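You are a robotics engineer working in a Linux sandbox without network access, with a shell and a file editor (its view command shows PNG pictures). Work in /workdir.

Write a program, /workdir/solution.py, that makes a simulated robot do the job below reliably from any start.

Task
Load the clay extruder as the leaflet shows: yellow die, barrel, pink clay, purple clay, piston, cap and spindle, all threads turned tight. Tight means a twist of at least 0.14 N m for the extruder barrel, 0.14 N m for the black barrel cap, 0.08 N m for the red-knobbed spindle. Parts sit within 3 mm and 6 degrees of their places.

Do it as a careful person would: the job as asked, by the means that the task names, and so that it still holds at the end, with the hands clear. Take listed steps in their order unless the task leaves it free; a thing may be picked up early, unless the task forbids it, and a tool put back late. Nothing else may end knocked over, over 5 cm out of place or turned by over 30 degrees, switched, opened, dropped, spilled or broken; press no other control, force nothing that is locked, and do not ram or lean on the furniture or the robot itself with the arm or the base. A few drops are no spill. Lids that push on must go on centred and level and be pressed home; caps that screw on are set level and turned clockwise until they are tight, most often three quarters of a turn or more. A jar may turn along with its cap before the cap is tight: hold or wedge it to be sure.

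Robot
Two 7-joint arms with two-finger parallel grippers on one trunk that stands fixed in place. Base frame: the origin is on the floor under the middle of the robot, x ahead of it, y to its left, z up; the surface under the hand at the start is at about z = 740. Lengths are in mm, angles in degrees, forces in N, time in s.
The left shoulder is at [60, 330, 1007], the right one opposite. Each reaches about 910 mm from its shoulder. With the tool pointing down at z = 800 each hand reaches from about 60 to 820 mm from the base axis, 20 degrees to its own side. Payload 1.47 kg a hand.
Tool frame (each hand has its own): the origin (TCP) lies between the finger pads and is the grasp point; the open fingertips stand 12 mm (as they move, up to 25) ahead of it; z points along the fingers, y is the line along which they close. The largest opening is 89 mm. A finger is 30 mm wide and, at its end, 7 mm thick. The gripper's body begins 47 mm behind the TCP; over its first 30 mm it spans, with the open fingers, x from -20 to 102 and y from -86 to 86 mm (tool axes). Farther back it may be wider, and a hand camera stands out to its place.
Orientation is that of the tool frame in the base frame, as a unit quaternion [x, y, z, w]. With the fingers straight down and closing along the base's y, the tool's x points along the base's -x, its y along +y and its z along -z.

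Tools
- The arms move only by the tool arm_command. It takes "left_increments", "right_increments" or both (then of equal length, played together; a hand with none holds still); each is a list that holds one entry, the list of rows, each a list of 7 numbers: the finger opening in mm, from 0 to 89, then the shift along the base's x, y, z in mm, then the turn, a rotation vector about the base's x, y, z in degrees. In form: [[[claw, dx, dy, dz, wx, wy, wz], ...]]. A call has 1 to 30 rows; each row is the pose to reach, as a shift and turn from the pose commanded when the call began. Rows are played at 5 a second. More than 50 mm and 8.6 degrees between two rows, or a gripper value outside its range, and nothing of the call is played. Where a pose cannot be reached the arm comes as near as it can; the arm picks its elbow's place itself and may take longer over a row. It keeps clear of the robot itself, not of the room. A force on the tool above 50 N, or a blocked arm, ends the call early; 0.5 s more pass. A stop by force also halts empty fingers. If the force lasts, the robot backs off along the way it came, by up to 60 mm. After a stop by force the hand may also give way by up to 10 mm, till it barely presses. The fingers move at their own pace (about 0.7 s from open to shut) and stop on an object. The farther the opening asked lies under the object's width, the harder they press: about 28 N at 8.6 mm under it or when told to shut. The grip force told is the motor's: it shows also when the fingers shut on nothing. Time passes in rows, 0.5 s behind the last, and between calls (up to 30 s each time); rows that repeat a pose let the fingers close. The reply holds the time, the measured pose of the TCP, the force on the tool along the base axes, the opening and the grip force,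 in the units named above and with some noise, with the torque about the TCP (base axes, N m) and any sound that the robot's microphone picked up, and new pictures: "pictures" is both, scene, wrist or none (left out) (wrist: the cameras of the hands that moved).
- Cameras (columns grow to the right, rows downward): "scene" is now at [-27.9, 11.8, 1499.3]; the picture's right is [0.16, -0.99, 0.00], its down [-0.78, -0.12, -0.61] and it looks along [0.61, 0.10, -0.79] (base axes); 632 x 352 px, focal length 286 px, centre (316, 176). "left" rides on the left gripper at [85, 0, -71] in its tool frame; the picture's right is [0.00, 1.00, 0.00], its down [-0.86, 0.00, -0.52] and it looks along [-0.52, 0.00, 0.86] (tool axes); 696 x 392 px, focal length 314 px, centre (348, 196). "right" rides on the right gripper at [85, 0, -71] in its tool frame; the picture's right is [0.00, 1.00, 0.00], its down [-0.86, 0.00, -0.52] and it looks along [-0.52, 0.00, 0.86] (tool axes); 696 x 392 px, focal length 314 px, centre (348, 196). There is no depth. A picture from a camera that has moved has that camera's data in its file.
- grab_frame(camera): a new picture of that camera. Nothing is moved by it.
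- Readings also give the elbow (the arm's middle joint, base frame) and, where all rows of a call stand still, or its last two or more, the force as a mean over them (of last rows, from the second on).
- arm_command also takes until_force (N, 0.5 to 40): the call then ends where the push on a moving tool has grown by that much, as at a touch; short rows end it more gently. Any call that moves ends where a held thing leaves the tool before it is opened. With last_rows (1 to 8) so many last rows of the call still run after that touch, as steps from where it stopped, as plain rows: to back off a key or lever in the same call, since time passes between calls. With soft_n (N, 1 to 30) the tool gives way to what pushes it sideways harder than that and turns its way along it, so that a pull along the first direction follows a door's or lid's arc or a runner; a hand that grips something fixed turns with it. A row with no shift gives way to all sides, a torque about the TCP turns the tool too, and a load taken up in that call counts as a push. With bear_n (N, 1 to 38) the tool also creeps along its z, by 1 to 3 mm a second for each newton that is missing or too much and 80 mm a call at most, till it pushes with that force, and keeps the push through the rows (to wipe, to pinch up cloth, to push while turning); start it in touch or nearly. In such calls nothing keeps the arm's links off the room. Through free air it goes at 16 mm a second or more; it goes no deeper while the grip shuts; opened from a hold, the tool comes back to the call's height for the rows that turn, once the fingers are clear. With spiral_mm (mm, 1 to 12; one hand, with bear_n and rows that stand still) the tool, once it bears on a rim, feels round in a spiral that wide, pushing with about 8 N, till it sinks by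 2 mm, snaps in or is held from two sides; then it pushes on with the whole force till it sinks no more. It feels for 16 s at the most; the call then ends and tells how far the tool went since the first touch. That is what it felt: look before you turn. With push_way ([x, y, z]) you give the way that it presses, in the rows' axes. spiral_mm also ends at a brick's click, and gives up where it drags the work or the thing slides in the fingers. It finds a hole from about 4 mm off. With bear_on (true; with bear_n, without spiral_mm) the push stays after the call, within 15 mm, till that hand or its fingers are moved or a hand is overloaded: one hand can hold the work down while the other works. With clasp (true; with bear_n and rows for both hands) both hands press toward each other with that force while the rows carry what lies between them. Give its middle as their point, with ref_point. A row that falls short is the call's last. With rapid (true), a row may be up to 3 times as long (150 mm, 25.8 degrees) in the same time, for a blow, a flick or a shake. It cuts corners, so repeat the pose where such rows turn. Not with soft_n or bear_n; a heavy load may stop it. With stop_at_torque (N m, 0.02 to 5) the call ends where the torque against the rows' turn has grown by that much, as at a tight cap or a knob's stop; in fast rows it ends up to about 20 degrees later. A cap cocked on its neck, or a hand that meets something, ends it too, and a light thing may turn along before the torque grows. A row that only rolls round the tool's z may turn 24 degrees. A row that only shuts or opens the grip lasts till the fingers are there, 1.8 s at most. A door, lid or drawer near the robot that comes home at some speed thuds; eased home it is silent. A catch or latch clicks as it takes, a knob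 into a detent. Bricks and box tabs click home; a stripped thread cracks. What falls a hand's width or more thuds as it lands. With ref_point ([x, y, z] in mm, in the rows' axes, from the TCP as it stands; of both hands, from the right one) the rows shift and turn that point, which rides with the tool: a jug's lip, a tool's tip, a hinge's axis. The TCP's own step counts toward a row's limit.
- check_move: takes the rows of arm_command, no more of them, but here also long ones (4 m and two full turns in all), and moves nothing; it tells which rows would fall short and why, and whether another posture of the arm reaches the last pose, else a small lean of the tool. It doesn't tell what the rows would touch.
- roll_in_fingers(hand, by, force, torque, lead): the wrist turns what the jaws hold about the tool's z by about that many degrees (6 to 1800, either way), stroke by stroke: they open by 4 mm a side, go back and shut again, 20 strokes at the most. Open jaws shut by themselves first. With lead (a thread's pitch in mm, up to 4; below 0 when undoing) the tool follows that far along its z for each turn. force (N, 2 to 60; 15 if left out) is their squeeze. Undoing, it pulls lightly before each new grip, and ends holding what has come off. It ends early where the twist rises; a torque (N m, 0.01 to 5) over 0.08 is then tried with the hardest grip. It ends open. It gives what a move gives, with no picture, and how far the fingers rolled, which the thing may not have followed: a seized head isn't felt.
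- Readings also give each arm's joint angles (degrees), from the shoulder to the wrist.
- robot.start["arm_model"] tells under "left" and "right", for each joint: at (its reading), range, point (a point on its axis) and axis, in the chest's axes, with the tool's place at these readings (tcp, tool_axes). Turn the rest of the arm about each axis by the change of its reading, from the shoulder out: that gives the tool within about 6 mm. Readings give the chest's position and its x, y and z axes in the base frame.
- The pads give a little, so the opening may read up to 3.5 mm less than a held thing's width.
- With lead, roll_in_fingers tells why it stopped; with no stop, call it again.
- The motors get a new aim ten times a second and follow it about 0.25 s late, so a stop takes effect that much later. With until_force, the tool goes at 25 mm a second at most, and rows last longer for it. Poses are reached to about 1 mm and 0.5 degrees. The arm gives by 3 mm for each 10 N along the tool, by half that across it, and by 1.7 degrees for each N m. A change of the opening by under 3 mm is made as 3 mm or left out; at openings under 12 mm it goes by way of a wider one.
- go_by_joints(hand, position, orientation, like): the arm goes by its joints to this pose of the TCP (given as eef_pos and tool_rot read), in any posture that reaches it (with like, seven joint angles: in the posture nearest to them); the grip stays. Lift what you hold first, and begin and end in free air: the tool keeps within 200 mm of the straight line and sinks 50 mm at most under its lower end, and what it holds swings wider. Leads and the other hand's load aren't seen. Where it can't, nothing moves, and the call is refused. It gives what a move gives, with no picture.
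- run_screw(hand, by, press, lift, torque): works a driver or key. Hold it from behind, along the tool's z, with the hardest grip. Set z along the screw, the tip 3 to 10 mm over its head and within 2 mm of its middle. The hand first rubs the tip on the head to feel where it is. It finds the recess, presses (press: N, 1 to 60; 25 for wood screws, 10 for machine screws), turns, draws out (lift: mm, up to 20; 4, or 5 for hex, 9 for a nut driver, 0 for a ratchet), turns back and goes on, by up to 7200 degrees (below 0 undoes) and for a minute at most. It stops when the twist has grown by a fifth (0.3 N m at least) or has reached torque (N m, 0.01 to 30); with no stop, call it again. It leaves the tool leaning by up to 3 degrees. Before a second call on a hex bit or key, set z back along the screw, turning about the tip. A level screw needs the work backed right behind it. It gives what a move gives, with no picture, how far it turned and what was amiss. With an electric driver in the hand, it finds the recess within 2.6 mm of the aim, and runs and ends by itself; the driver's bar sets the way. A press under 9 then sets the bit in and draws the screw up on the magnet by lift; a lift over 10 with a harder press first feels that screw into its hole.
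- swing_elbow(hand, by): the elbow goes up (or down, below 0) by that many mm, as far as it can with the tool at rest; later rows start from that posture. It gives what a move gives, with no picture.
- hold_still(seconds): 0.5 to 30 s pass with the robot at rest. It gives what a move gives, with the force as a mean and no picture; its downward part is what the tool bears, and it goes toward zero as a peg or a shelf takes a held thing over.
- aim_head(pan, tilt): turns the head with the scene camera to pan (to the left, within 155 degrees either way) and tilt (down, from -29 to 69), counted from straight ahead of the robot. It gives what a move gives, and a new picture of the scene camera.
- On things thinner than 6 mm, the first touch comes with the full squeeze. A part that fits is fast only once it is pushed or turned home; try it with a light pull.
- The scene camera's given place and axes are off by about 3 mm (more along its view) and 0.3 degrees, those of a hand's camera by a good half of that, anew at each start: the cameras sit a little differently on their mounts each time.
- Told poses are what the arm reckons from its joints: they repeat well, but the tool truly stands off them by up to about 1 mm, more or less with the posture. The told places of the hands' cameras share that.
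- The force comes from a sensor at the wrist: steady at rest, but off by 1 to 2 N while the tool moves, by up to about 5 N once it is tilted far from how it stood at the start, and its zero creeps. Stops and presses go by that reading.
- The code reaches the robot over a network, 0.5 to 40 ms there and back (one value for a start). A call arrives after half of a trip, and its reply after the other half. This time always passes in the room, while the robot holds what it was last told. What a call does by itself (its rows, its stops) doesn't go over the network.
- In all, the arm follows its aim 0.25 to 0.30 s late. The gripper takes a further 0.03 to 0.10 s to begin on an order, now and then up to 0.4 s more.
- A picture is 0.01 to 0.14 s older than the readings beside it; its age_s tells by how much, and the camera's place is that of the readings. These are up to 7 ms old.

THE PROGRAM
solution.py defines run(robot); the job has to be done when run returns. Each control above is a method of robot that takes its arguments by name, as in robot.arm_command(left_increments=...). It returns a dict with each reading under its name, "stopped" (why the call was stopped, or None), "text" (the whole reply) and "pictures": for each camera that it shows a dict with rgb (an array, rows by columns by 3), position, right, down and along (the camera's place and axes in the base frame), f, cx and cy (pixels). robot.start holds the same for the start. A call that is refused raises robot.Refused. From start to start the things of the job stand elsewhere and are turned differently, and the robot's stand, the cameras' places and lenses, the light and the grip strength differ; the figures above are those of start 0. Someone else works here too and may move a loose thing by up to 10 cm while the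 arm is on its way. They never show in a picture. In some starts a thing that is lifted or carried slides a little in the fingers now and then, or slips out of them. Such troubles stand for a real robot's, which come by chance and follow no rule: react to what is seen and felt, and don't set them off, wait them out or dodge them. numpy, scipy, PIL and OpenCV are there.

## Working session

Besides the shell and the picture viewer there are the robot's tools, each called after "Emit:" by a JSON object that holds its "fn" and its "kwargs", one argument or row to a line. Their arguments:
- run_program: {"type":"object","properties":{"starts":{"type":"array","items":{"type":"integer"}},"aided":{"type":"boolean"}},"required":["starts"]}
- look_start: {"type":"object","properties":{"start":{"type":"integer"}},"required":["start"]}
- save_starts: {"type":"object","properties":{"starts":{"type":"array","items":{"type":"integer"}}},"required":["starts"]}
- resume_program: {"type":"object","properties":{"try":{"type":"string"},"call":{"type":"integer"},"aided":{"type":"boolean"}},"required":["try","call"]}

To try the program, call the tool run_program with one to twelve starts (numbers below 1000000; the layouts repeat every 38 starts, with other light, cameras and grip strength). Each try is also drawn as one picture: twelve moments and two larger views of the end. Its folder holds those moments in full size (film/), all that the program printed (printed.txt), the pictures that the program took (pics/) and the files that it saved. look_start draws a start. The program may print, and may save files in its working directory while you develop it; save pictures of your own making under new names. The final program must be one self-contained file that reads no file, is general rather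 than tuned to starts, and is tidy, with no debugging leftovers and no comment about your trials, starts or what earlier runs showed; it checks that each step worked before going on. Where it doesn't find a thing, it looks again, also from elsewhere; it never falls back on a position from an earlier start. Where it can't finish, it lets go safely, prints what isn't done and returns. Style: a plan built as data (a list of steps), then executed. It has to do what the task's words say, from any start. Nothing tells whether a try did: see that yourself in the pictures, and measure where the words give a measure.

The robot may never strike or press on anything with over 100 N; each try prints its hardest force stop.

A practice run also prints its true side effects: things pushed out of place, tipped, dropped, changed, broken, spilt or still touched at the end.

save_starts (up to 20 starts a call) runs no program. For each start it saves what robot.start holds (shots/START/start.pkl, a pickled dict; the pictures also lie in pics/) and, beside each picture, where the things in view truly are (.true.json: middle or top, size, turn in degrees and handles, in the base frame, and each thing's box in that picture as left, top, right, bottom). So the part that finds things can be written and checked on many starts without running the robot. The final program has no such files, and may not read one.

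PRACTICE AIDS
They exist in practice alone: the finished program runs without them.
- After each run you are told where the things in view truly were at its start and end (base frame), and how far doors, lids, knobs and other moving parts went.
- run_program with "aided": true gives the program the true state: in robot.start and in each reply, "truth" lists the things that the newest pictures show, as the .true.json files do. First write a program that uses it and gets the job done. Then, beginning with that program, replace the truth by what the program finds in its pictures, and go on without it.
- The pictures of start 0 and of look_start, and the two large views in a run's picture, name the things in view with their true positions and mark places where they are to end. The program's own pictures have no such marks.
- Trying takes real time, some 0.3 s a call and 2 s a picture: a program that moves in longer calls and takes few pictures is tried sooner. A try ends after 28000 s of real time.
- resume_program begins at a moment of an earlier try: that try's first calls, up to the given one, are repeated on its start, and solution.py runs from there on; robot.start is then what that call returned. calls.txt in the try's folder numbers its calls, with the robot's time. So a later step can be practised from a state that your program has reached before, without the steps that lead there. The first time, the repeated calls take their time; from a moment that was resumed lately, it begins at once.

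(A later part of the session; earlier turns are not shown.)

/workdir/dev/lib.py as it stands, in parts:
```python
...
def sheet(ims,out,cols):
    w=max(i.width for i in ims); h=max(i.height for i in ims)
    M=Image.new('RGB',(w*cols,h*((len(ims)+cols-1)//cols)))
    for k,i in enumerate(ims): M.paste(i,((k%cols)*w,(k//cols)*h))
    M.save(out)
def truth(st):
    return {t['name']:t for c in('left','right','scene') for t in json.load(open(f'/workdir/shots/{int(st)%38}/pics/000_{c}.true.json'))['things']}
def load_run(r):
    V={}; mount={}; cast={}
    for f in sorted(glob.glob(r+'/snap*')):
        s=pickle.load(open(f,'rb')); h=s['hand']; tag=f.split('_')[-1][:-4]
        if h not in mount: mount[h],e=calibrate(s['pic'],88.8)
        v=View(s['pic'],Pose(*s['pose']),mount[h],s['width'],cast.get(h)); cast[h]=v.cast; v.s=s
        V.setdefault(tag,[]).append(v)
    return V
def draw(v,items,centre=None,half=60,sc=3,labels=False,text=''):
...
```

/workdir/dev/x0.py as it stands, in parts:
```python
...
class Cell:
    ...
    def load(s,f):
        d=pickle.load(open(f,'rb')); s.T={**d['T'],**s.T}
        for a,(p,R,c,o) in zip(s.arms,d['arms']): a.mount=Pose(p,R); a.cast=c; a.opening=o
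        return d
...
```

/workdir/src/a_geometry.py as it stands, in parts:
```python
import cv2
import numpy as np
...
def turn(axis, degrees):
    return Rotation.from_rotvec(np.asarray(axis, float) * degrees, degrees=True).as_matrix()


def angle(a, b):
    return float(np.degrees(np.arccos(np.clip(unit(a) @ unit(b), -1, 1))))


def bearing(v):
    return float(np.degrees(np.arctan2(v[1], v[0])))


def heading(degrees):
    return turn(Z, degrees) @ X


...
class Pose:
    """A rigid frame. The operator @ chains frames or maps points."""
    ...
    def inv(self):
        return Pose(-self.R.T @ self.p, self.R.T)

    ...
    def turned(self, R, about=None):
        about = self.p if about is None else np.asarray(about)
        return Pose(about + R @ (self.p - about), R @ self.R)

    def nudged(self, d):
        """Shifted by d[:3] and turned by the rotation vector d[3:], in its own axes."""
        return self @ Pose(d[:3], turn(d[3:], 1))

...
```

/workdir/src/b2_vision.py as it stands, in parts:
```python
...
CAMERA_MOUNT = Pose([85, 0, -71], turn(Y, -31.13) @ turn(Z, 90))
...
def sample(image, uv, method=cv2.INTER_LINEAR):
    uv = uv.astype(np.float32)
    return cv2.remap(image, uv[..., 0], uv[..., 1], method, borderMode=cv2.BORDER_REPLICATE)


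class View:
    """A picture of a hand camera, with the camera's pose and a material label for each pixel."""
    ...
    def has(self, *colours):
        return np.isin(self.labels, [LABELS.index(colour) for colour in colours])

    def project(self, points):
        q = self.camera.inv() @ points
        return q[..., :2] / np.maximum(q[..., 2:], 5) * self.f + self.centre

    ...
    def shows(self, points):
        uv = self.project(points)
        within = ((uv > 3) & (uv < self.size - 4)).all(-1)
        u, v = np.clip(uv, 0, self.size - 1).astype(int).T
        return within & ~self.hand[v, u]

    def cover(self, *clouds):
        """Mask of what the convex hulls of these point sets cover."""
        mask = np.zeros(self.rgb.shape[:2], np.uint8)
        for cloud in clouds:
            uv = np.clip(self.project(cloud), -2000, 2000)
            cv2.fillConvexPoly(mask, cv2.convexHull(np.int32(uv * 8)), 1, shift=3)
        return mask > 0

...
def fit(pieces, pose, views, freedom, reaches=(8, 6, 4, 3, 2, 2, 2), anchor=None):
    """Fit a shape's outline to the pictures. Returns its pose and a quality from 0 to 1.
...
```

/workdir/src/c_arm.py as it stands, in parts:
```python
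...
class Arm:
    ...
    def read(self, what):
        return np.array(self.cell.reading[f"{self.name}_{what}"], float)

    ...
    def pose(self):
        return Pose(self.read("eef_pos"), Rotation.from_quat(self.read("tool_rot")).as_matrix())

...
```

View /workdir/v/s2.png

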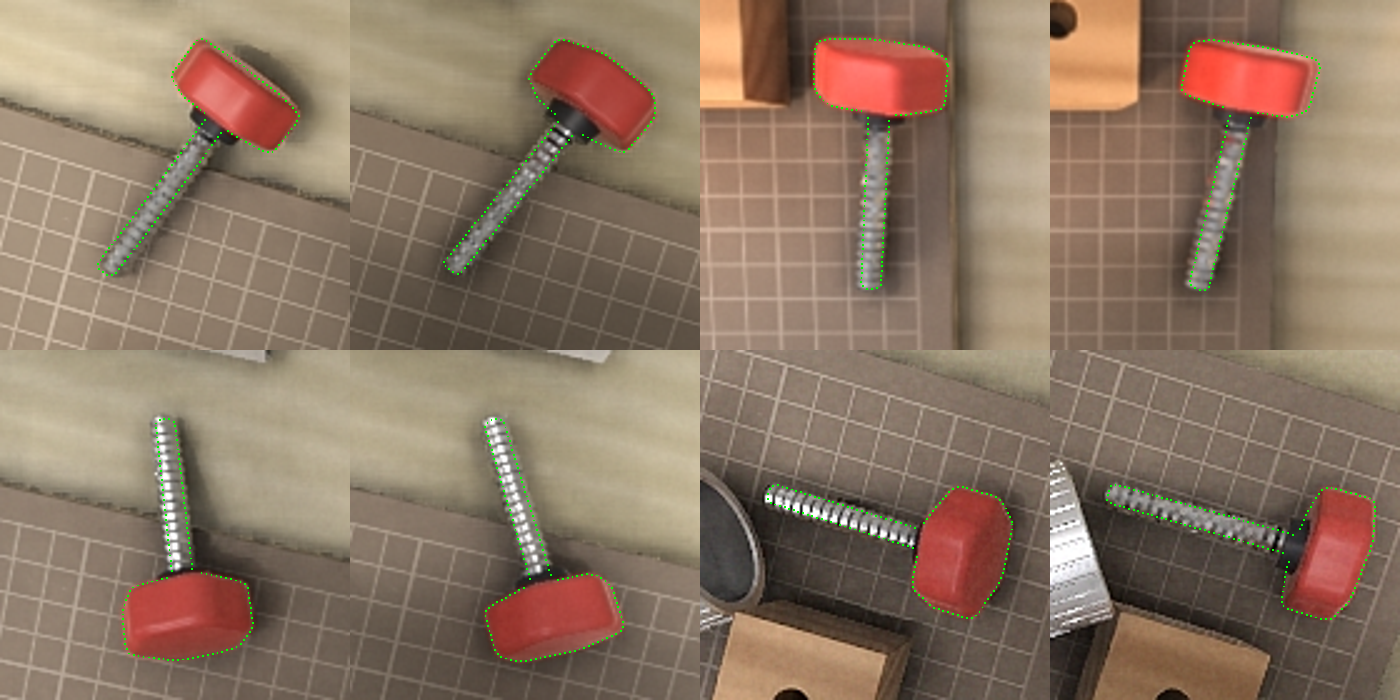

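```bash
cd /workdir && mkdir -p old && cp -r src old/src_v1 && cat > src/b1_models.py <<'E'

# -------------------------------------------------------------------- shapes

def outside(excess):
    """Signed distance to a solid, from how far a point lies beyond each pair of its faces."""
    beyond = np.sqrt(sum(np.maximum(e, 0) ** 2 for e in excess))
    return beyond + np.minimum(np.maximum.reduce(excess), 0)


class Drum:
    """A round piece about the z axis, with eased rims and perhaps six flats."""

    def __init__(self, colours, radius, low, high, ease=0.7, flats=0.0):
        self.colours, self.radius, self.low, self.high = colours.split(), radius, low, high
        a = np.radians(np.arange(0, 360, 10))
        r = radius - flats * np.sin(3 * a) ** 2
        self.corners = np.vstack([
            np.c_[(r - inset) * np.cos(a), (r - inset) * np.sin(a), np.full(len(a), z)]
            for inset, z in ((ease, low), (0, low + ease), (0, high - ease), (ease, high))])

    def distance(self, p):
        return outside([np.hypot(p[..., 0], p[..., 1]) - self.radius,
                        np.maximum(p[..., 2] - self.high, self.low - p[..., 2])])


class Box:
    """A block between two opposite corners."""

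    def __init__(self, colours, one, other):
        self.colours = colours.split()
        self.low, self.high = np.sort(np.array([one, other], float), 0)
        self.corners = np.stack(np.meshgrid(*zip(self.low, self.high)), -1).reshape(-1, 3)

    def distance(self, p):
        return outside([np.maximum(p[..., k] - self.high[k], self.low[k] - p[..., k]) for k in range(3)])

    def skin(self, spacing):
        ticks = [np.linspace(a, b, int(np.ceil((b - a) / spacing)) + 1)
                 for a, b in zip(self.low, self.high)]
        p = np.stack(np.meshgrid(*ticks), -1).reshape(-1, 3)
        return p[self.distance(p) > -1e-6]


class Thing:
    """A known shape. Its pieces are looked for in pictures; its bulk is only kept clear of.

    rests are the tilts of its z axis at which it lies on a flat top.
    """

    def __init__(self, name, pieces, bulk=(), rests=(0,), pose=None):
        self.name, self.pieces, self.solids = name, pieces, [*pieces, *bulk]
        self.rests, self.pose = rests, pose
        self.corners = np.vstack([solid.corners for solid in self.solids])
        self.size = np.linalg.norm(self.corners, axis=1).max()

    def distance(self, points):
        local = self.pose.inv() @ points
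        return np.minimum.reduce([solid.distance(local) for solid in self.solids])

    def resting(self, place, R):
        """Its pose with these axes when its lowest point is at the height of the place."""
        return Pose(place - Z * (self.corners @ R[2]).min(), R)


def clearance(points, things, limit=60.0):
    """How far each point is from the nearest of the things, up to a limit."""
    gap = np.full(points.shape[:-1], limit)
    for thing in things:
        near = np.linalg.norm(points - thing.pose.p, axis=-1) < thing.size + limit
        gap[near] = np.minimum(gap[near], thing.distance(points[near]))
    return gap


def fingertip(opening):
    """How far the fingertips stand ahead of the TCP; the fingers swing on links."""
    return np.sqrt(55.0 ** 2 - (opening / 2 - 9) ** 2) - 30.0


def finger_boxes(opening):
    tip, y = fingertip(opening), opening / 2
    return [Box("", (-x, side * (y + inner), tip - back), (x, side * (y + outer), tip - front))
            for side in (1, -1) for x, inner, outer, front, back in (
                (15.5, 0, 7.7, 0, 20), (15.5, 0, 14, 20, 38), (18, 1, 28, 38, 56), (18, 8, 42, 56, 85))]


PALM = [Box("", (-24, -56, -80), (24, 56, -47)), Box("", (-40, -58, -150), (40, 58, -80)),
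        Box("", (-62, -22, -122), (-38, 22, -76)), Box("", (70, -13, -86), (102, 13, -50)),
        Box("", (35, -6, -95), (75, 6, -70)), Box("", (-45, -45, -290), (45, 45, -150))]


@functools.cache
def hand_points(opening):
    """Points all over the gripper, its camera and the wrist, in the tool frame."""
    boxes = [*finger_boxes(opening), *PALM]
    return np.vstack([box.skin(np.clip(-box.high[2] / 4 + 8, 5.2, 30)) for box in boxes])
E
sed -i 's/^import cv2/import functools\nimport itertools\n\nimport cv2/' src/a_geometry.py
sed -i 's/Box((), /Box("", /' src/b2_vision.py
cat > dev/s4.py <<'E'
exec(open('/workdir/dev/lib.py').read())
def boxes(v,pose,op,sc=2):
    im=Image.fromarray(v.rgb.astype('uint8')).resize((696*sc,392*sc),Image.BICUBIC); d=ImageDraw.Draw(im)
    for b in [*finger_boxes(op),*PALM]:
        uv=(v.project(pose@b.corners)+.5)*sc
        for i in range(8):
            for j in range(i):
                if (b.corners[i]!=b.corners[j]).sum()==1: d.line([*uv[i],*uv[j]],fill=(0,255,0))
    return im
def V(f):
    s=pickle.load(open(f,'rb')); return View(s['pic'],Pose(*s['pose']),Pose(*s['mount']) if 'mount' in s else CAMERA_MOUNT,s['width'],s.get('cast')),s
a,sa=V('runs/025_start37/snap_00_over.pkl'); b,sb=V('runs/025_start37/snap_01_over.pkl')
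sheet([boxes(b,a.tool,sa['width']),boxes(a,b.tool,sb['width'])],'v/s2.png',1); print(len(hand_points(30)))
E
python dev/s4.py
```

```text
826
```

View /workdir/v/s2.png

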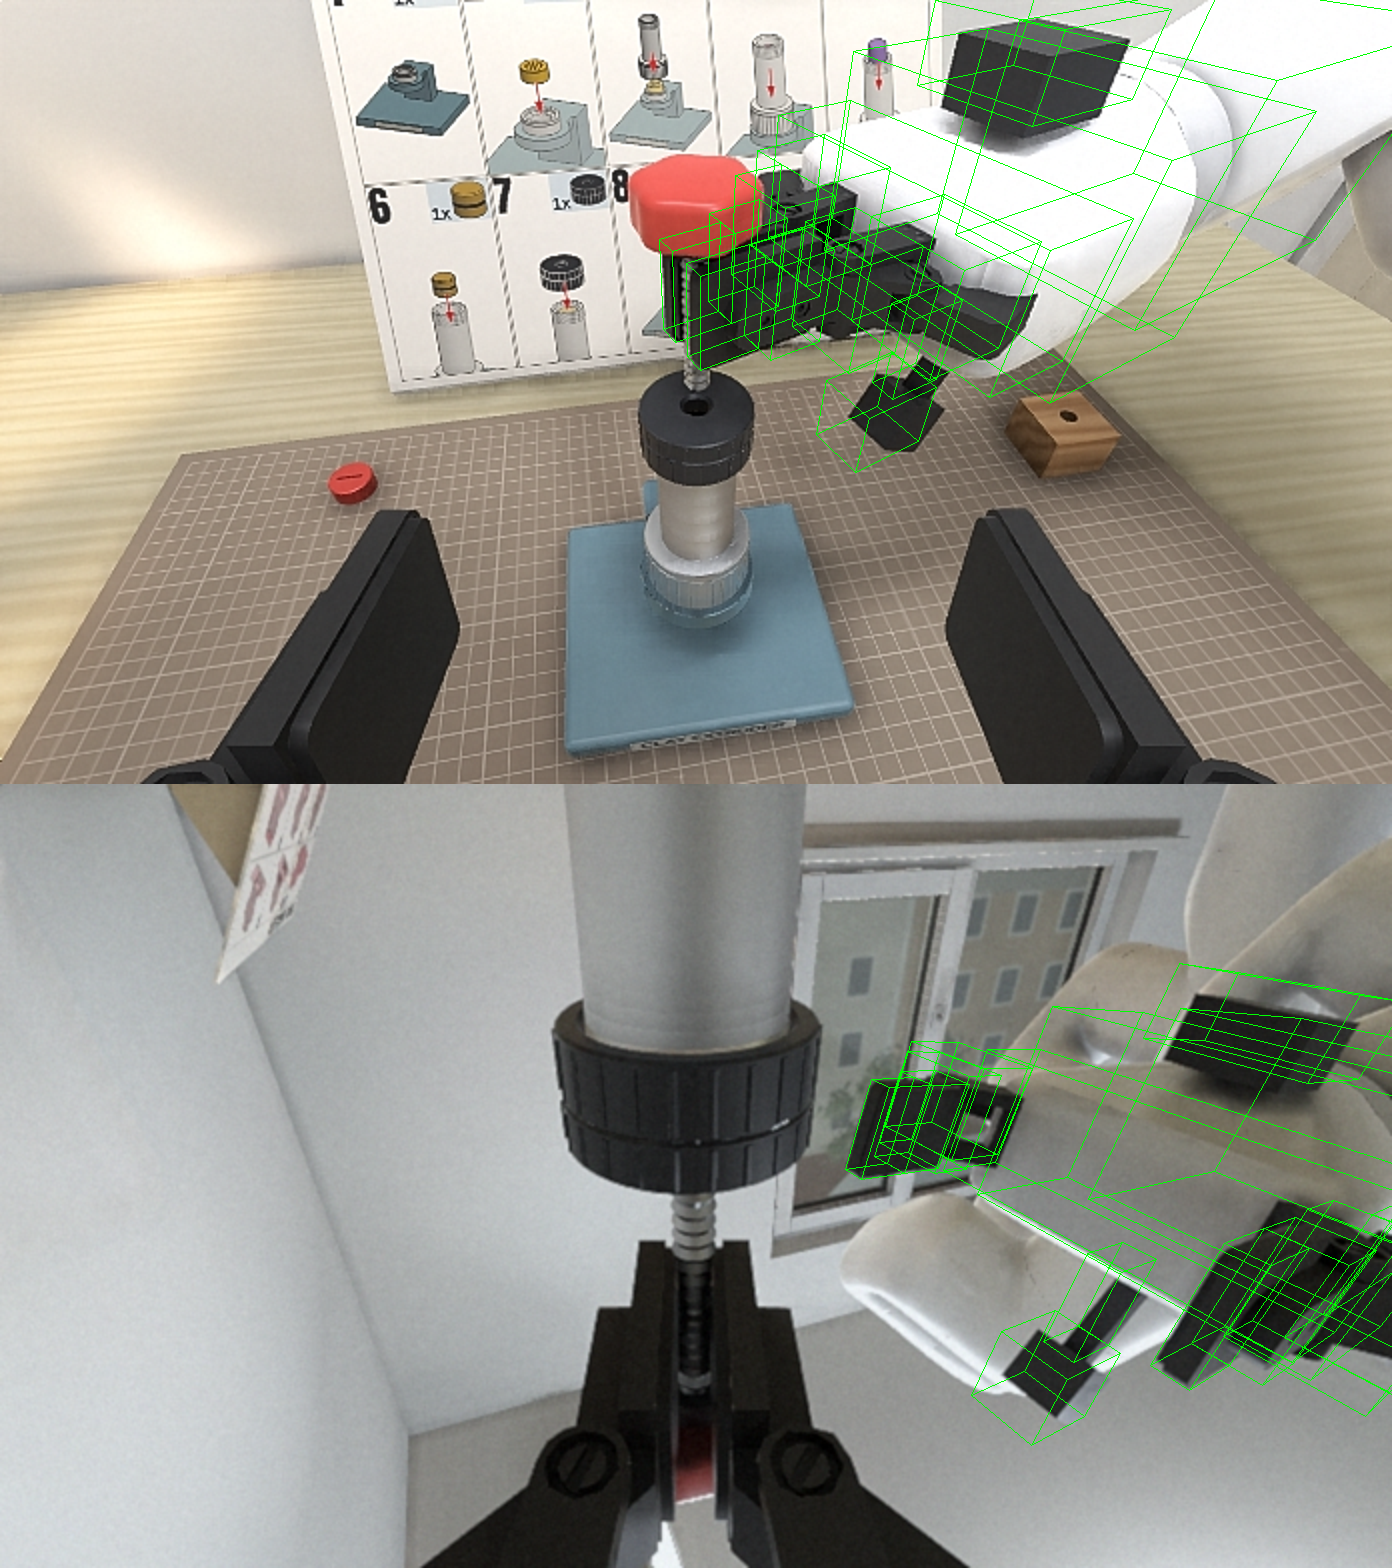

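```bash
cd /workdir && python - <<'E'
import re
s=open('src/b1_models.py').read()
s=s.replace('''PALM = [Box("", (-24, -56, -80), (24, 56, -47)), Box("", (-40, -58, -150), (40, 58, -80)),
        Box("", (-62, -22, -122), (-38, 22, -76)), Box("", (70, -13, -86), (102, 13, -50)),
        Box("", (35, -6, -95), (75, 6, -70)), Box("", (-45, -45, -290), (45, 45, -150))]
''','''PALM = [Box("", *corners) for corners in (
    [(-24, -56, -80), (24, 56, -47)], [(-14, -80, -100), (14, 80, -55)],
    [(-40, -58, -150), (40, 58, -80)], [(-62, -22, -122), (-38, 22, -76)],
    [(70, -13, -86), (102, 13, -50)], [(35, -6, -95), (75, 6, -70)],
    [(-45, -45, -290), (45, 45, -150)])]
''')
open('src/b1_models.py','w').write(s)
E
cat > src/b3_scene.py <<'E'

# --------------------------------------------------------------------- scene

TABLE_HEIGHT = 740.0
CELL = 2.0
MAP = np.stack(np.meshgrid(np.arange(280, 960, CELL), np.arange(-620, 620, CELL), indexing="ij"), -1)


def overhead(views, images, height):
    """Mean of one image per view over a level map of the work top, and where the map is seen."""
    points = np.dstack([MAP, np.full(MAP.shape[:2], height)])
    total, count = np.zeros((2, *MAP.shape[:2]), np.float32)
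    for view, image in zip(views, images):
        uv = view.project(points)
        seen = ((uv > 0) & (uv < view.size - 1)).all(2) & (sample(np.float32(view.hand), uv) == 0)
        total += sample(np.float32(image), uv) * seen
        count += seen
    return total / np.maximum(count, 1), np.float32(count > 0)


def footprints(pieces, R):
    """Map masks of the turned pieces as seen from above, and of a band round them all."""
    flats = [piece.corners @ R[:2].T / CELL for piece in pieces]
    middle = int(max(abs(flat).max() for flat in flats)) + 5
    masks = np.zeros((len(pieces), 2 * middle + 1, 2 * middle + 1), np.uint8)
    for mask, flat in zip(masks, flats):
        cv2.fillConvexPoly(mask, cv2.convexHull(np.int32((flat[:, ::-1] + middle) * 8)), 1, shift=3)
    whole = masks.any(0)
    return masks, ndimage.binary_dilation(whole, iterations=4) & ~whole


def match(maps, seen, masks, band):
    """For each map cell: how much better a footprint there is filled than the band round it."""
    def mean(image, mask):
        mask = np.float32(mask) / mask.sum()
        share = cv2.filter2D(seen, -1, mask, borderType=cv2.BORDER_CONSTANT)
        return cv2.filter2D(image, -1, mask, borderType=cv2.BORDER_CONSTANT) / np.maximum(share, 0.6)

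    return np.mean([mean(image, mask) - 0.7 * mean(image, band) for image, mask in zip(maps, masks)], 0)


def fill(pieces, pose, views):
    """The share of a shape's pixels that have its colours."""
    shares = []
    for view, piece in itertools.product(views, pieces):
        inside = view.cover(pose @ piece.corners) & ~view.hand
        shares.append(view.has(*piece.colours, "glare")[inside])
    return np.concatenate(shares).mean()
E
cat > dev/s5.py <<'E'
exec(open('/workdir/dev/lib.py').read())
def wire(v,items,sc=2):
    im=Image.fromarray(v.rgb.astype('uint8')).resize((696*sc,392*sc),Image.BICUBIC); d=ImageDraw.Draw(im)
    for pieces,pose in items:
      for b in pieces:
        uv=(v.project(pose@b.corners)+.5)*sc
        if len(uv)==8:
          for i in range(8):
            for j in range(i):
                if (b.corners[i]!=b.corners[j]).sum()==1: d.line([*uv[i],*uv[j]],fill=(0,255,0))
        else:
            for u in uv: d.point(list(u),fill=(255,0,0))
    return im
V=load_run('runs/007_start25'); T=truth(25)
st=[Box('blue',(-50,-62,-68),(62,62,-58)),Drum('steel',16.5,-12,0),Drum('',24,-24,-12),Box('',(0,-12,-24),(30,12,-12)),Box('',(26,-21,-58),(52,21,-12))]
p=Pose(np.add(T['extruder stand']['centre'],[-6,0,34]))
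b=Pose(np.add(T['brown work board']['centre'],[0,0,-10]))
bd=[Box('',(-150,-300,-9),(150,300,0)),Box('wood',(48,-265,0),(88,-225,30))]
lf=Pose([595+290-96.5,50,740],turn(Y,22)); L=[Box('',(0,-210,0),(2,210,286))]
sheet([wire(v,[(st,p),(bd,b),(L,lf)]) for v in (V['survey'][1],V['stand'][0])],'v/s2.png',1)
E
python dev/s5.py
```

```text
(no output)
```

View /workdir/v/s2.png

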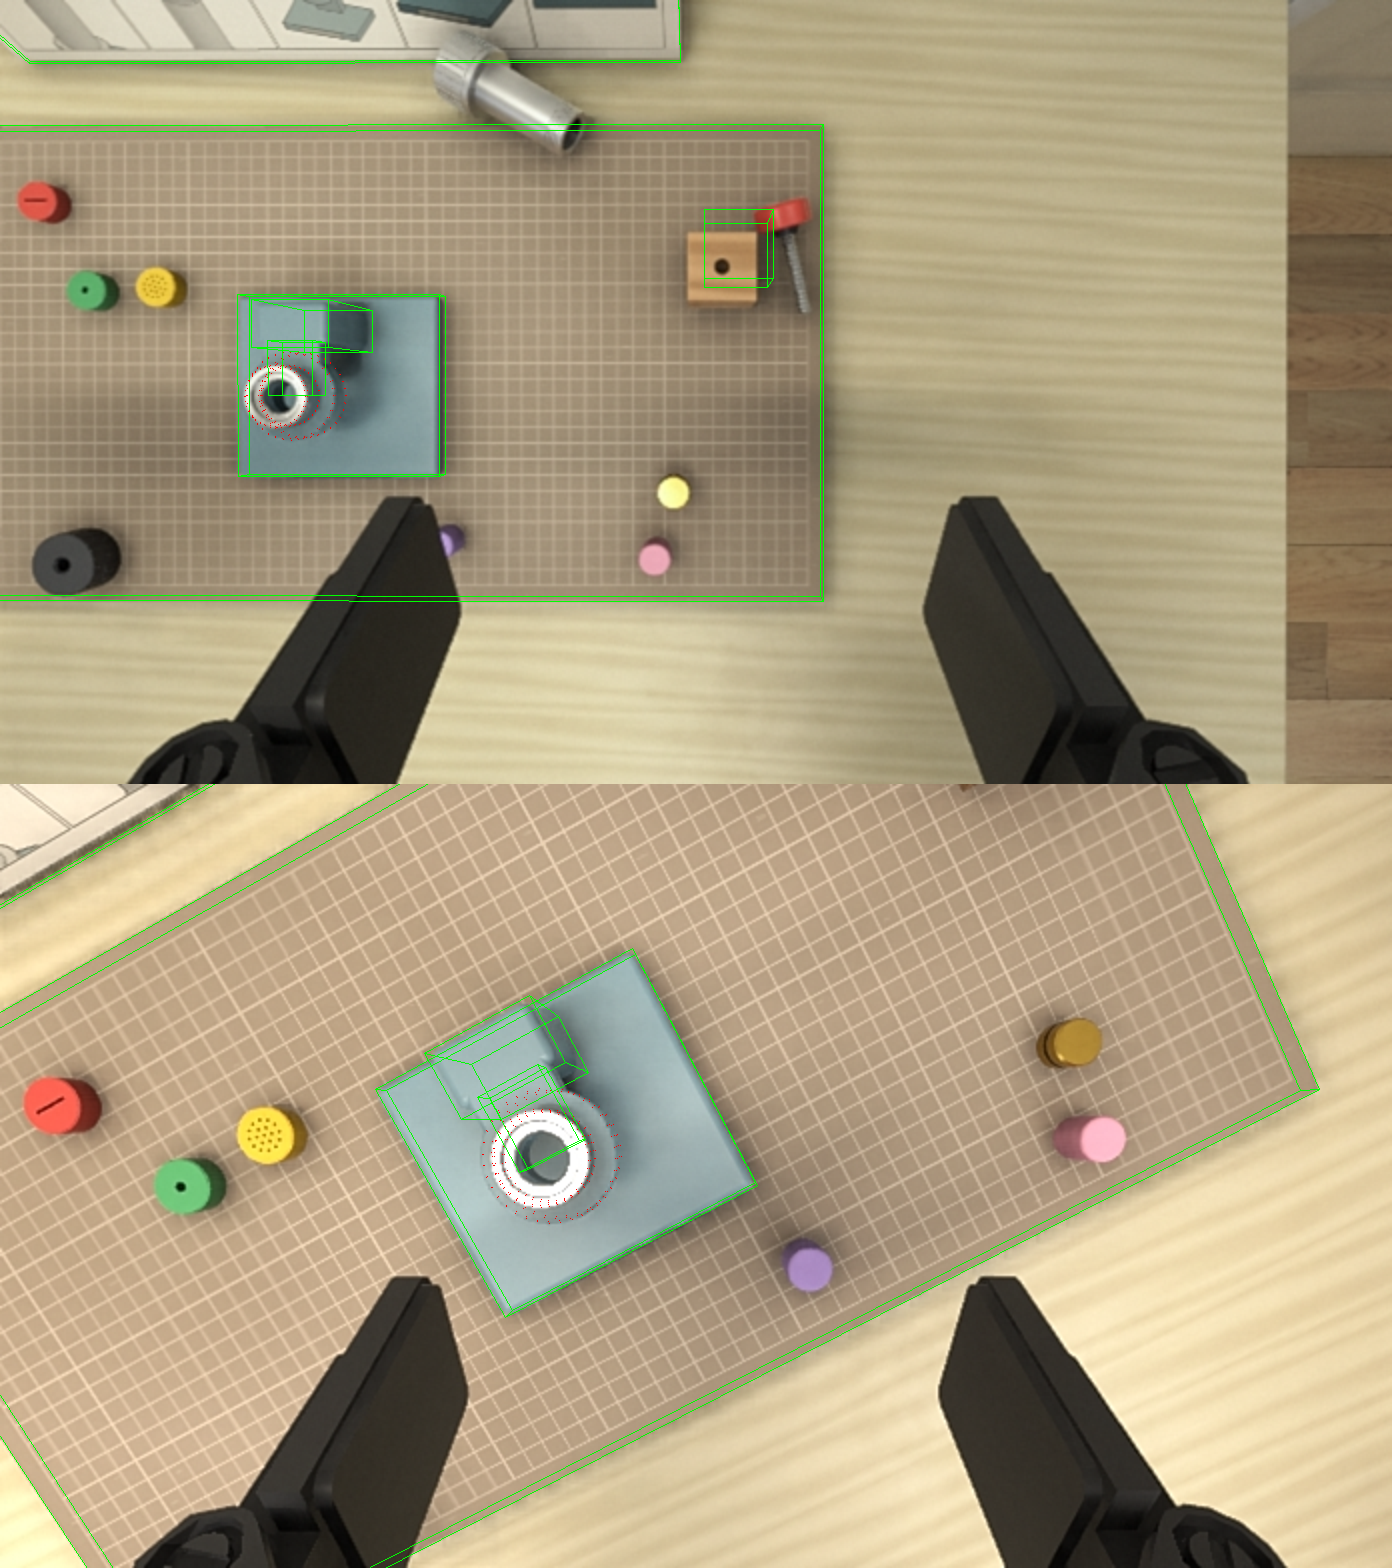

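```bash
cd /workdir
cat > src/b3_scene.py <<'E'

# --------------------------------------------------------------------- scene

TABLE_HEIGHT = 740.0
CELL = 2.0
MAP = np.stack(np.meshgrid(np.arange(280, 1000, CELL), np.arange(-620, 620, CELL), indexing="ij"), -1)


class Overhead:
    """Some views laid over a level map of the work top."""

    def __init__(self, views, height):
        self.views = views
        points = np.dstack([MAP, np.full(MAP.shape[:2], height)])
        self.pixels = [view.project(points) for view in views]
        self.seen = [view.shows(points) for view in views]

    def mean(self, image_of):
        total = sum(sample(np.float32(image_of(view)), uv) * seen
                    for view, uv, seen in zip(self.views, self.pixels, self.seen))
        return np.float32(total / np.maximum(sum(self.seen), 1))

    def matches(self, pieces, maps, attitudes, count):
        """The best (attitude, place) pairs: the footprint is filled on the maps, its surround is not."""
        rows, columns = np.nonzero(maps[0] > 0.3)
        if not len(rows):
            return []
        pad = int(2 * max(abs(piece.corners).max() for piece in pieces) / CELL)
        part = np.s_[max(rows.min() - pad, 0):rows.max() + pad, max(columns.min() - pad, 0):columns.max() + pad]
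        seen = np.float32(np.any(self.seen, 0))[part]

        def share(image, mask):
            mask = np.float32(mask / mask.sum())
            inside, known = (cv2.filter2D(i, -1, mask, borderType=cv2.BORDER_CONSTANT) for i in (image, seen))
            return inside / np.maximum(known, 0.6)

        found = []
        for R in attitudes:
            masks, band = footprints(pieces, R)
            merit = np.mean([share(image[part], mask) - 0.7 * share(image[part], band)
                             for image, mask in zip(maps, masks)], 0)
            peaks = (merit == cv2.dilate(merit, np.ones((13, 13)))) & (merit > 0.15)
            found += [(value, R, place) for value, place in zip(merit[peaks], MAP[part][peaks])]
        best = []
        for value, R, place in sorted(found, key=lambda item: -item[0]):
            if sum(np.linalg.norm(place - other) < 20 for _, other in best) < 3:
                best.append((R, place))
        return best[:count]


def footprints(pieces, R):
    """Map masks of the turned pieces as seen from above, and of a band round them all."""
    flats = [piece.corners @ R[:2].T / CELL for piece in pieces]
    middle = int(max(abs(flat).max() for flat in flats)) + 5
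    masks = np.zeros((len(pieces), 2 * middle + 1, 2 * middle + 1), np.uint8)
    for mask, flat in zip(masks, flats):
        cv2.fillConvexPoly(mask, cv2.convexHull(np.int32((flat[:, ::-1] + middle) * 8)), 1, shift=3)
    whole = masks.any(0)
    return masks, ndimage.binary_dilation(whole, iterations=4) & ~whole


def rated_fit(pieces, pose, views, freedom, **options):
    """A fit whose quality also counts how much of the shape has the right colours."""
    pose, quality = fit(pieces, pose, views, freedom, **options)
    right = np.concatenate([view.has(*piece.colours, "glare")[view.cover(pose @ piece.corners) & ~view.hand]
                            for view in views for piece in pieces])
    return pose, quality * min(1.0, right.sum() / (0.7 * len(right) + 20))


class Scene:
    """The things on the table, and where they were last seen."""

    def __init__(self):
        self.table = Thing("table", [Box("", (-3000, -3000, -100), (3000, 3000, 0))], pose=Pose(Z * TABLE_HEIGHT))
        self.board = Thing("work board", [Box("", (-150, -300, -9), (150, 300, 0))])
        self.block = Thing("wooden block", [Box("wood", (-20, -20, -15), (20, 20, 15))])
        self.leaflet = Thing("leaflet", [Box("steel glare", (0, -210, 0), (2, 210, 286))],
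                             [Box("", (0, -210, -50), (150, 210, 286))], rests=(22,))
        self.stand = Thing("extruder stand", [Box("blue", (-50, -62, -68), (62, 62, -58)),
                                              Drum("steel glare", 16.5, -12, 0, ease=0.3)],
                           [Drum("", 24, -24, -12), Box("", (0, -21, -58), (52, 21, -12))])
        clay = dict(rests=(0, 90))
        self.parts = {part.name: part for part in (
            Thing("yellow die", [Drum("yellow", 11.9, -5.5, 5.5)], rests=(0, 90)),
            Thing("barrel", [Drum("steel", 14.4, -17.8, 42), Drum("steel", 21.4, -42, -22.4),
                             Drum("steel", 20.4, -22.4, -17.8)], rests=(96, 0, 180)),
            Thing("pink clay", [Drum("pink", 9.4, -11, 11, ease=1.2)], rests=(0, 90)),
            Thing("purple clay", [Drum("purple", 9.4, -11, 11, ease=1.2)], rests=(0, 90)),
            Thing("piston", [Drum("yellow", 9.7, -8, 8)], rests=(0, 90)),
            Thing("cap", [Drum("black", 19.2, -9.5, 9.5)], rests=(0, 90)),
            Thing("spindle", [Drum("red", 17, 20.3, 34, ease=1.6, flats=2.2),
                              Drum("steel black glare", 3.0, -33.5, 15.5)],
                  [Drum("", 7.5, 15.5, 20.3)], rests=(77, 180)),
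            Thing("green die", [Drum("green", 11.9, -5.5, 5.5)]),
            Thing("red die", [Drum("red", 11.9, -5.5, 5.5)]))}

    def ground(self, place):
        """The point of the table, the board or the stand's plate that is under a place."""
        heights = [TABLE_HEIGHT]
        for thing in (self.board, self.stand):
            if thing.pose:
                plate, local = thing.pieces[0], thing.pose.inv() @ np.r_[place[:2], 0]
                if (plate.low < local)[:2].all() and (local < plate.high)[:2].all():
                    heights.append(thing.pose.p[2] + plate.high[2])
        return np.r_[place[:2], max(heights)]

    def find_fixtures(self, views):
        """Find the board, and the stand, the block and the leaflet; they all stand about square."""
        above = Overhead(views, TABLE_HEIGHT + 12)
        upright = [turn(Z, yaw) for yaw in (-8, -4, 0, 4, 8)]
        level = [8, 8, 0, 0, 0, 4]
        dark = above.mean(lambda view: view.shade())
        R, place = above.matches(self.board.pieces, [dark], upright, 1)[0]
        self.board.pose, q = fit(self.board.pieces, Pose([*place, TABLE_HEIGHT + 9], R), views, level)
        print('board', q)
        for thing in (self.stand, self.block):
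            key = thing.pieces[0]
            colour = above.mean(lambda view: view.has(*key.colours))
            fits = [rated_fit(thing.pieces, thing.resting([*place, self.board.pose.p[2]], R), views, level)
                    for R, place in above.matches([key], [colour], upright, 4)]
            thing.pose, q = max(fits, key=lambda f: f[1], default=(None, 0))
            print(thing.name, q)
        sheet = self.leaflet.pieces
        white = above.mean(lambda view: view.has(*sheet[0].colours))
        fits = []
        for R, place in above.matches([Box("", (0, -210, 0), (30, 210, 0))], [white], upright, 6):
            pose = Pose([*place, TABLE_HEIGHT], R @ turn(Y, 22))
            fits.append(fit(sheet, pose, views, [10, 20, 0, 0, 0, 4], (14, 10, 6, 4, 3, 2)))
        self.leaflet.pose, q = max(fits, key=lambda f: f[1], default=(None, 0))
        print('leaflet', q)

    def settle(self, part, guess, views):
        """Fit a part that is about at the guess: flat on its support, or else leaning."""
        fits = []
        if abs(guess.z[2]) > 0.7:
            flat = part.resting(self.ground(guess.p), np.diag([1, 1, 1] if guess.z[2] > 0 else [1, -1, -1]))
            pose, quality = rated_fit(part.pieces, flat, views, [6, 6, 0.3, 0, 0, 0])
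            fits.append((pose, quality + 0.05))
            leaning = quality < 0.8 and self.near_edge(pose.p, part.size + 4)
            guesses = [pose.turned(turn(heading(way), 25)) for way in range(0, 360, 90) if leaning]
        else:
            guesses = [guess, guess.nudged([0, 0, 0, 0, 0, 30])][:1 + (part.name == "spindle")]
        fits += [rated_fit(part.pieces, pose, views, [6, 6, 6, 20, 20, 20]) for pose in guesses]
        return max(fits, key=lambda f: f[1])

    def near_edge(self, place, reach):
        return len({self.ground(place + reach * heading(way))[2] for way in range(0, 360, 45)}) > 1

    def candidates(self, part, above):
        maps = [above.mean(lambda view: view.has(*piece.colours)) for piece in part.pieces]
        attitudes = [turn(Z, way) @ turn(Y, tilt) for tilt in part.rests
                     for way in (range(0, 360, 15) if tilt % 180 else [0])]
        found = above.matches(part.pieces, maps, attitudes, 6)
        return [self.settle(part, part.resting(self.ground(place), R), above.views) for R, place in found]
E
python - <<'E'
s=open('/workdir/src/b2_vision.py').read()
s=s.replace('''        u, v = np.clip(uv, 0, self.size - 1).astype(int).T
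        return within & ~self.hand[v, u]
''','''        pixel = np.clip(uv, 0, self.size - 1).astype(int)
        return within & ~self.hand[pixel[..., 1], pixel[..., 0]]
''')
s=s.replace('''    def project(self, points):''','''    def shade(self):
        """How much darker each pixel is than the bare table, from 0 to 1."""
        return np.clip((np.percentile(self.bright[~self.hand], 75) - self.bright) / 0.3, 0, 1)

    def project(self, points):''')
open('/workdir/src/b2_vision.py','w').write(s)
E
cat > dev/f1.py <<'E'
exec(open('/workdir/dev/lib.py').read())
import sys
NAME={'yellow die':'yellow hair die','barrel':'extruder barrel','pink clay':'pink clay slug','purple clay':'purple clay slug','piston':'brass piston','cap':'black barrel cap','spindle':'red-knobbed spindle','green die':'green rope die','red die':'red ribbon die'}
for r in sys.argv[1:]:
    V=load_run(r); vs=V['survey']; T=truth(r.split('start')[1])
    for v in vs:
        for t in v.s['truth'] or []: T[t['name']]=t
    S=Scene(); t0=time.time(); print(r); S.find_fixtures(vs)
    b=np.array(T['brown work board']['centre'])
    print(' board',S.board.pose.p-b,'stand',S.stand.pose.p-b,'block',S.block.pose.p-S.board.pose.p,'leaf',S.leaflet.pose.p+heading(bearing(S.leaflet.pose.x))*96.5-T.get('extruder leaflet',{'centre':b})['centre'],'%.1f'%(time.time()-t0))
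    ab=Overhead(vs,758)
    for n,p in S.parts.items():
        t0=time.time(); C=sorted(S.candidates(p,ab),key=lambda f:-f[1]); t=T.get(NAME[n])
        if not t: continue
        good=[c for c in C if np.linalg.norm(c[0].p-t['centre'])<8]; bad=[c for c in C if np.linalg.norm(c[0].p-t['centre'])>20]
        print('  %-12s'%n, *( ['q%.2f'%good[0][1],good[0][0].p-t['centre'],'tilt %.0f/%d'%(angle(good[0][0].z,Z),t['tilt'])] if good else ['MISSED']),'| false','%.2f'%bad[0][1] if bad else '-','%.1fs'%(time.time()-t0))
E
python dev/f1.py runs/027_start38 runs/027_start43
```

```text
runs/027_start38
board 0.7199385531248583
extruder stand 0.6375079619034033
wooden block 0.702106670791013
leaflet 0.7228282621587135
 board [ -0.35  -1.23 -10.  ] stand [-19.98  -0.44  58.  ] block [  55.34 -234.99   15.  ] leaf [   2.98    0.07 -134.4 ] 1.6
  yellow die   q0.81 [-0.39 -0.59  2.74] tilt 64/0 | false 0.49 0.3s
  barrel       MISSED | false 0.54 2.7s
  pink clay    q0.83 [0.05 0.57 0.26] tilt 0/0 | false - 0.3s
  purple clay  q0.77 [ 0.19 -0.14  0.15] tilt 0/0 | false - 0.1s
  piston       q0.56 [-0.65  0.97  4.24] tilt 99/0 | false 0.64 0.3s
  cap          q0.89 [-0.19 -0.14  1.06] tilt 0/0 | false 0.17 0.4s
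  spindle      q0.70 [-2.08  0.37  3.04] tilt 86/86 | false 0.26 1.5s
  green die    q0.80 [0.03 0.62 0.64] tilt 0/0 | false - 0.0s
  red die      q0.89 [-0.35 -0.45  0.54] tilt 0/0 | false 0.51 0.1s
runs/027_start43
board 0.5826363845051917
extruder stand 0.5833419885278902
wooden block 0.7948433370885337
leaflet 0.6331287964169734
 board [ -0.7    0.32 -10.  ] stand [-19.85  -0.2   58.  ] block [  55.16 -235.31   15.  ] leaf [   3.1     0.97 -134.87] 1.1
  yellow die   q0.76 [-0.79  0.45  0.1 ] tilt 38/40 | false 0.54 0.3s
  barrel       MISSED | false 0.64 2.7s
  pink clay    q0.85 [ 0.1  -0.03  0.1 ] tilt 0/0 | false 0.42 0.9s
  purple clay  q0.83 [-0.06 -0.07  0.11] tilt 0/0 | false - 0.2s
  piston       q0.69 [-0.56  0.4   0.05] tilt 0/0 | false 0.81 0.3s
  cap          q0.94 [0.   0.06 0.59] tilt 0/0 | false 0.29 0.8s
  spindle      q0.76 [-1.4  -1.22 -0.78] tilt 73/77 | false 0.29 2.1s
  green die    q0.84 [-0.11  0.18  0.56] tilt 0/0 | false - 0.0s
  red die      q0.83 [-0.2   0.26  0.56] tilt 0/0 | false 0.42 0.1s
```

```bash
cd /workdir && cat > dev/s6.py <<'E'
exec(open('/workdir/dev/lib.py').read())
import sys
ims=[]
for r in sys.argv[1:]:
    V=load_run(r); vs=V['survey']; T=truth(r.split('start')[1]); c=np.array(T['extruder barrel']['centre'])
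    vs=[v for v in vs if v.shows(c[None])[0]][:2]
    for v in (vs*2)[:2]:
        ims+=[draw(v,[],c,half=55,sc=1.55,text=r[-7:]),draw(v,[],c,half=55,sc=1.55,labels=True)]
sheet(ims,'v/s2.png',8)
E
python dev/s6.py runs/027_* runs/007_start17 runs/007_start25 runs/006_start19 runs/007_start33
```

```text
(no output)
```

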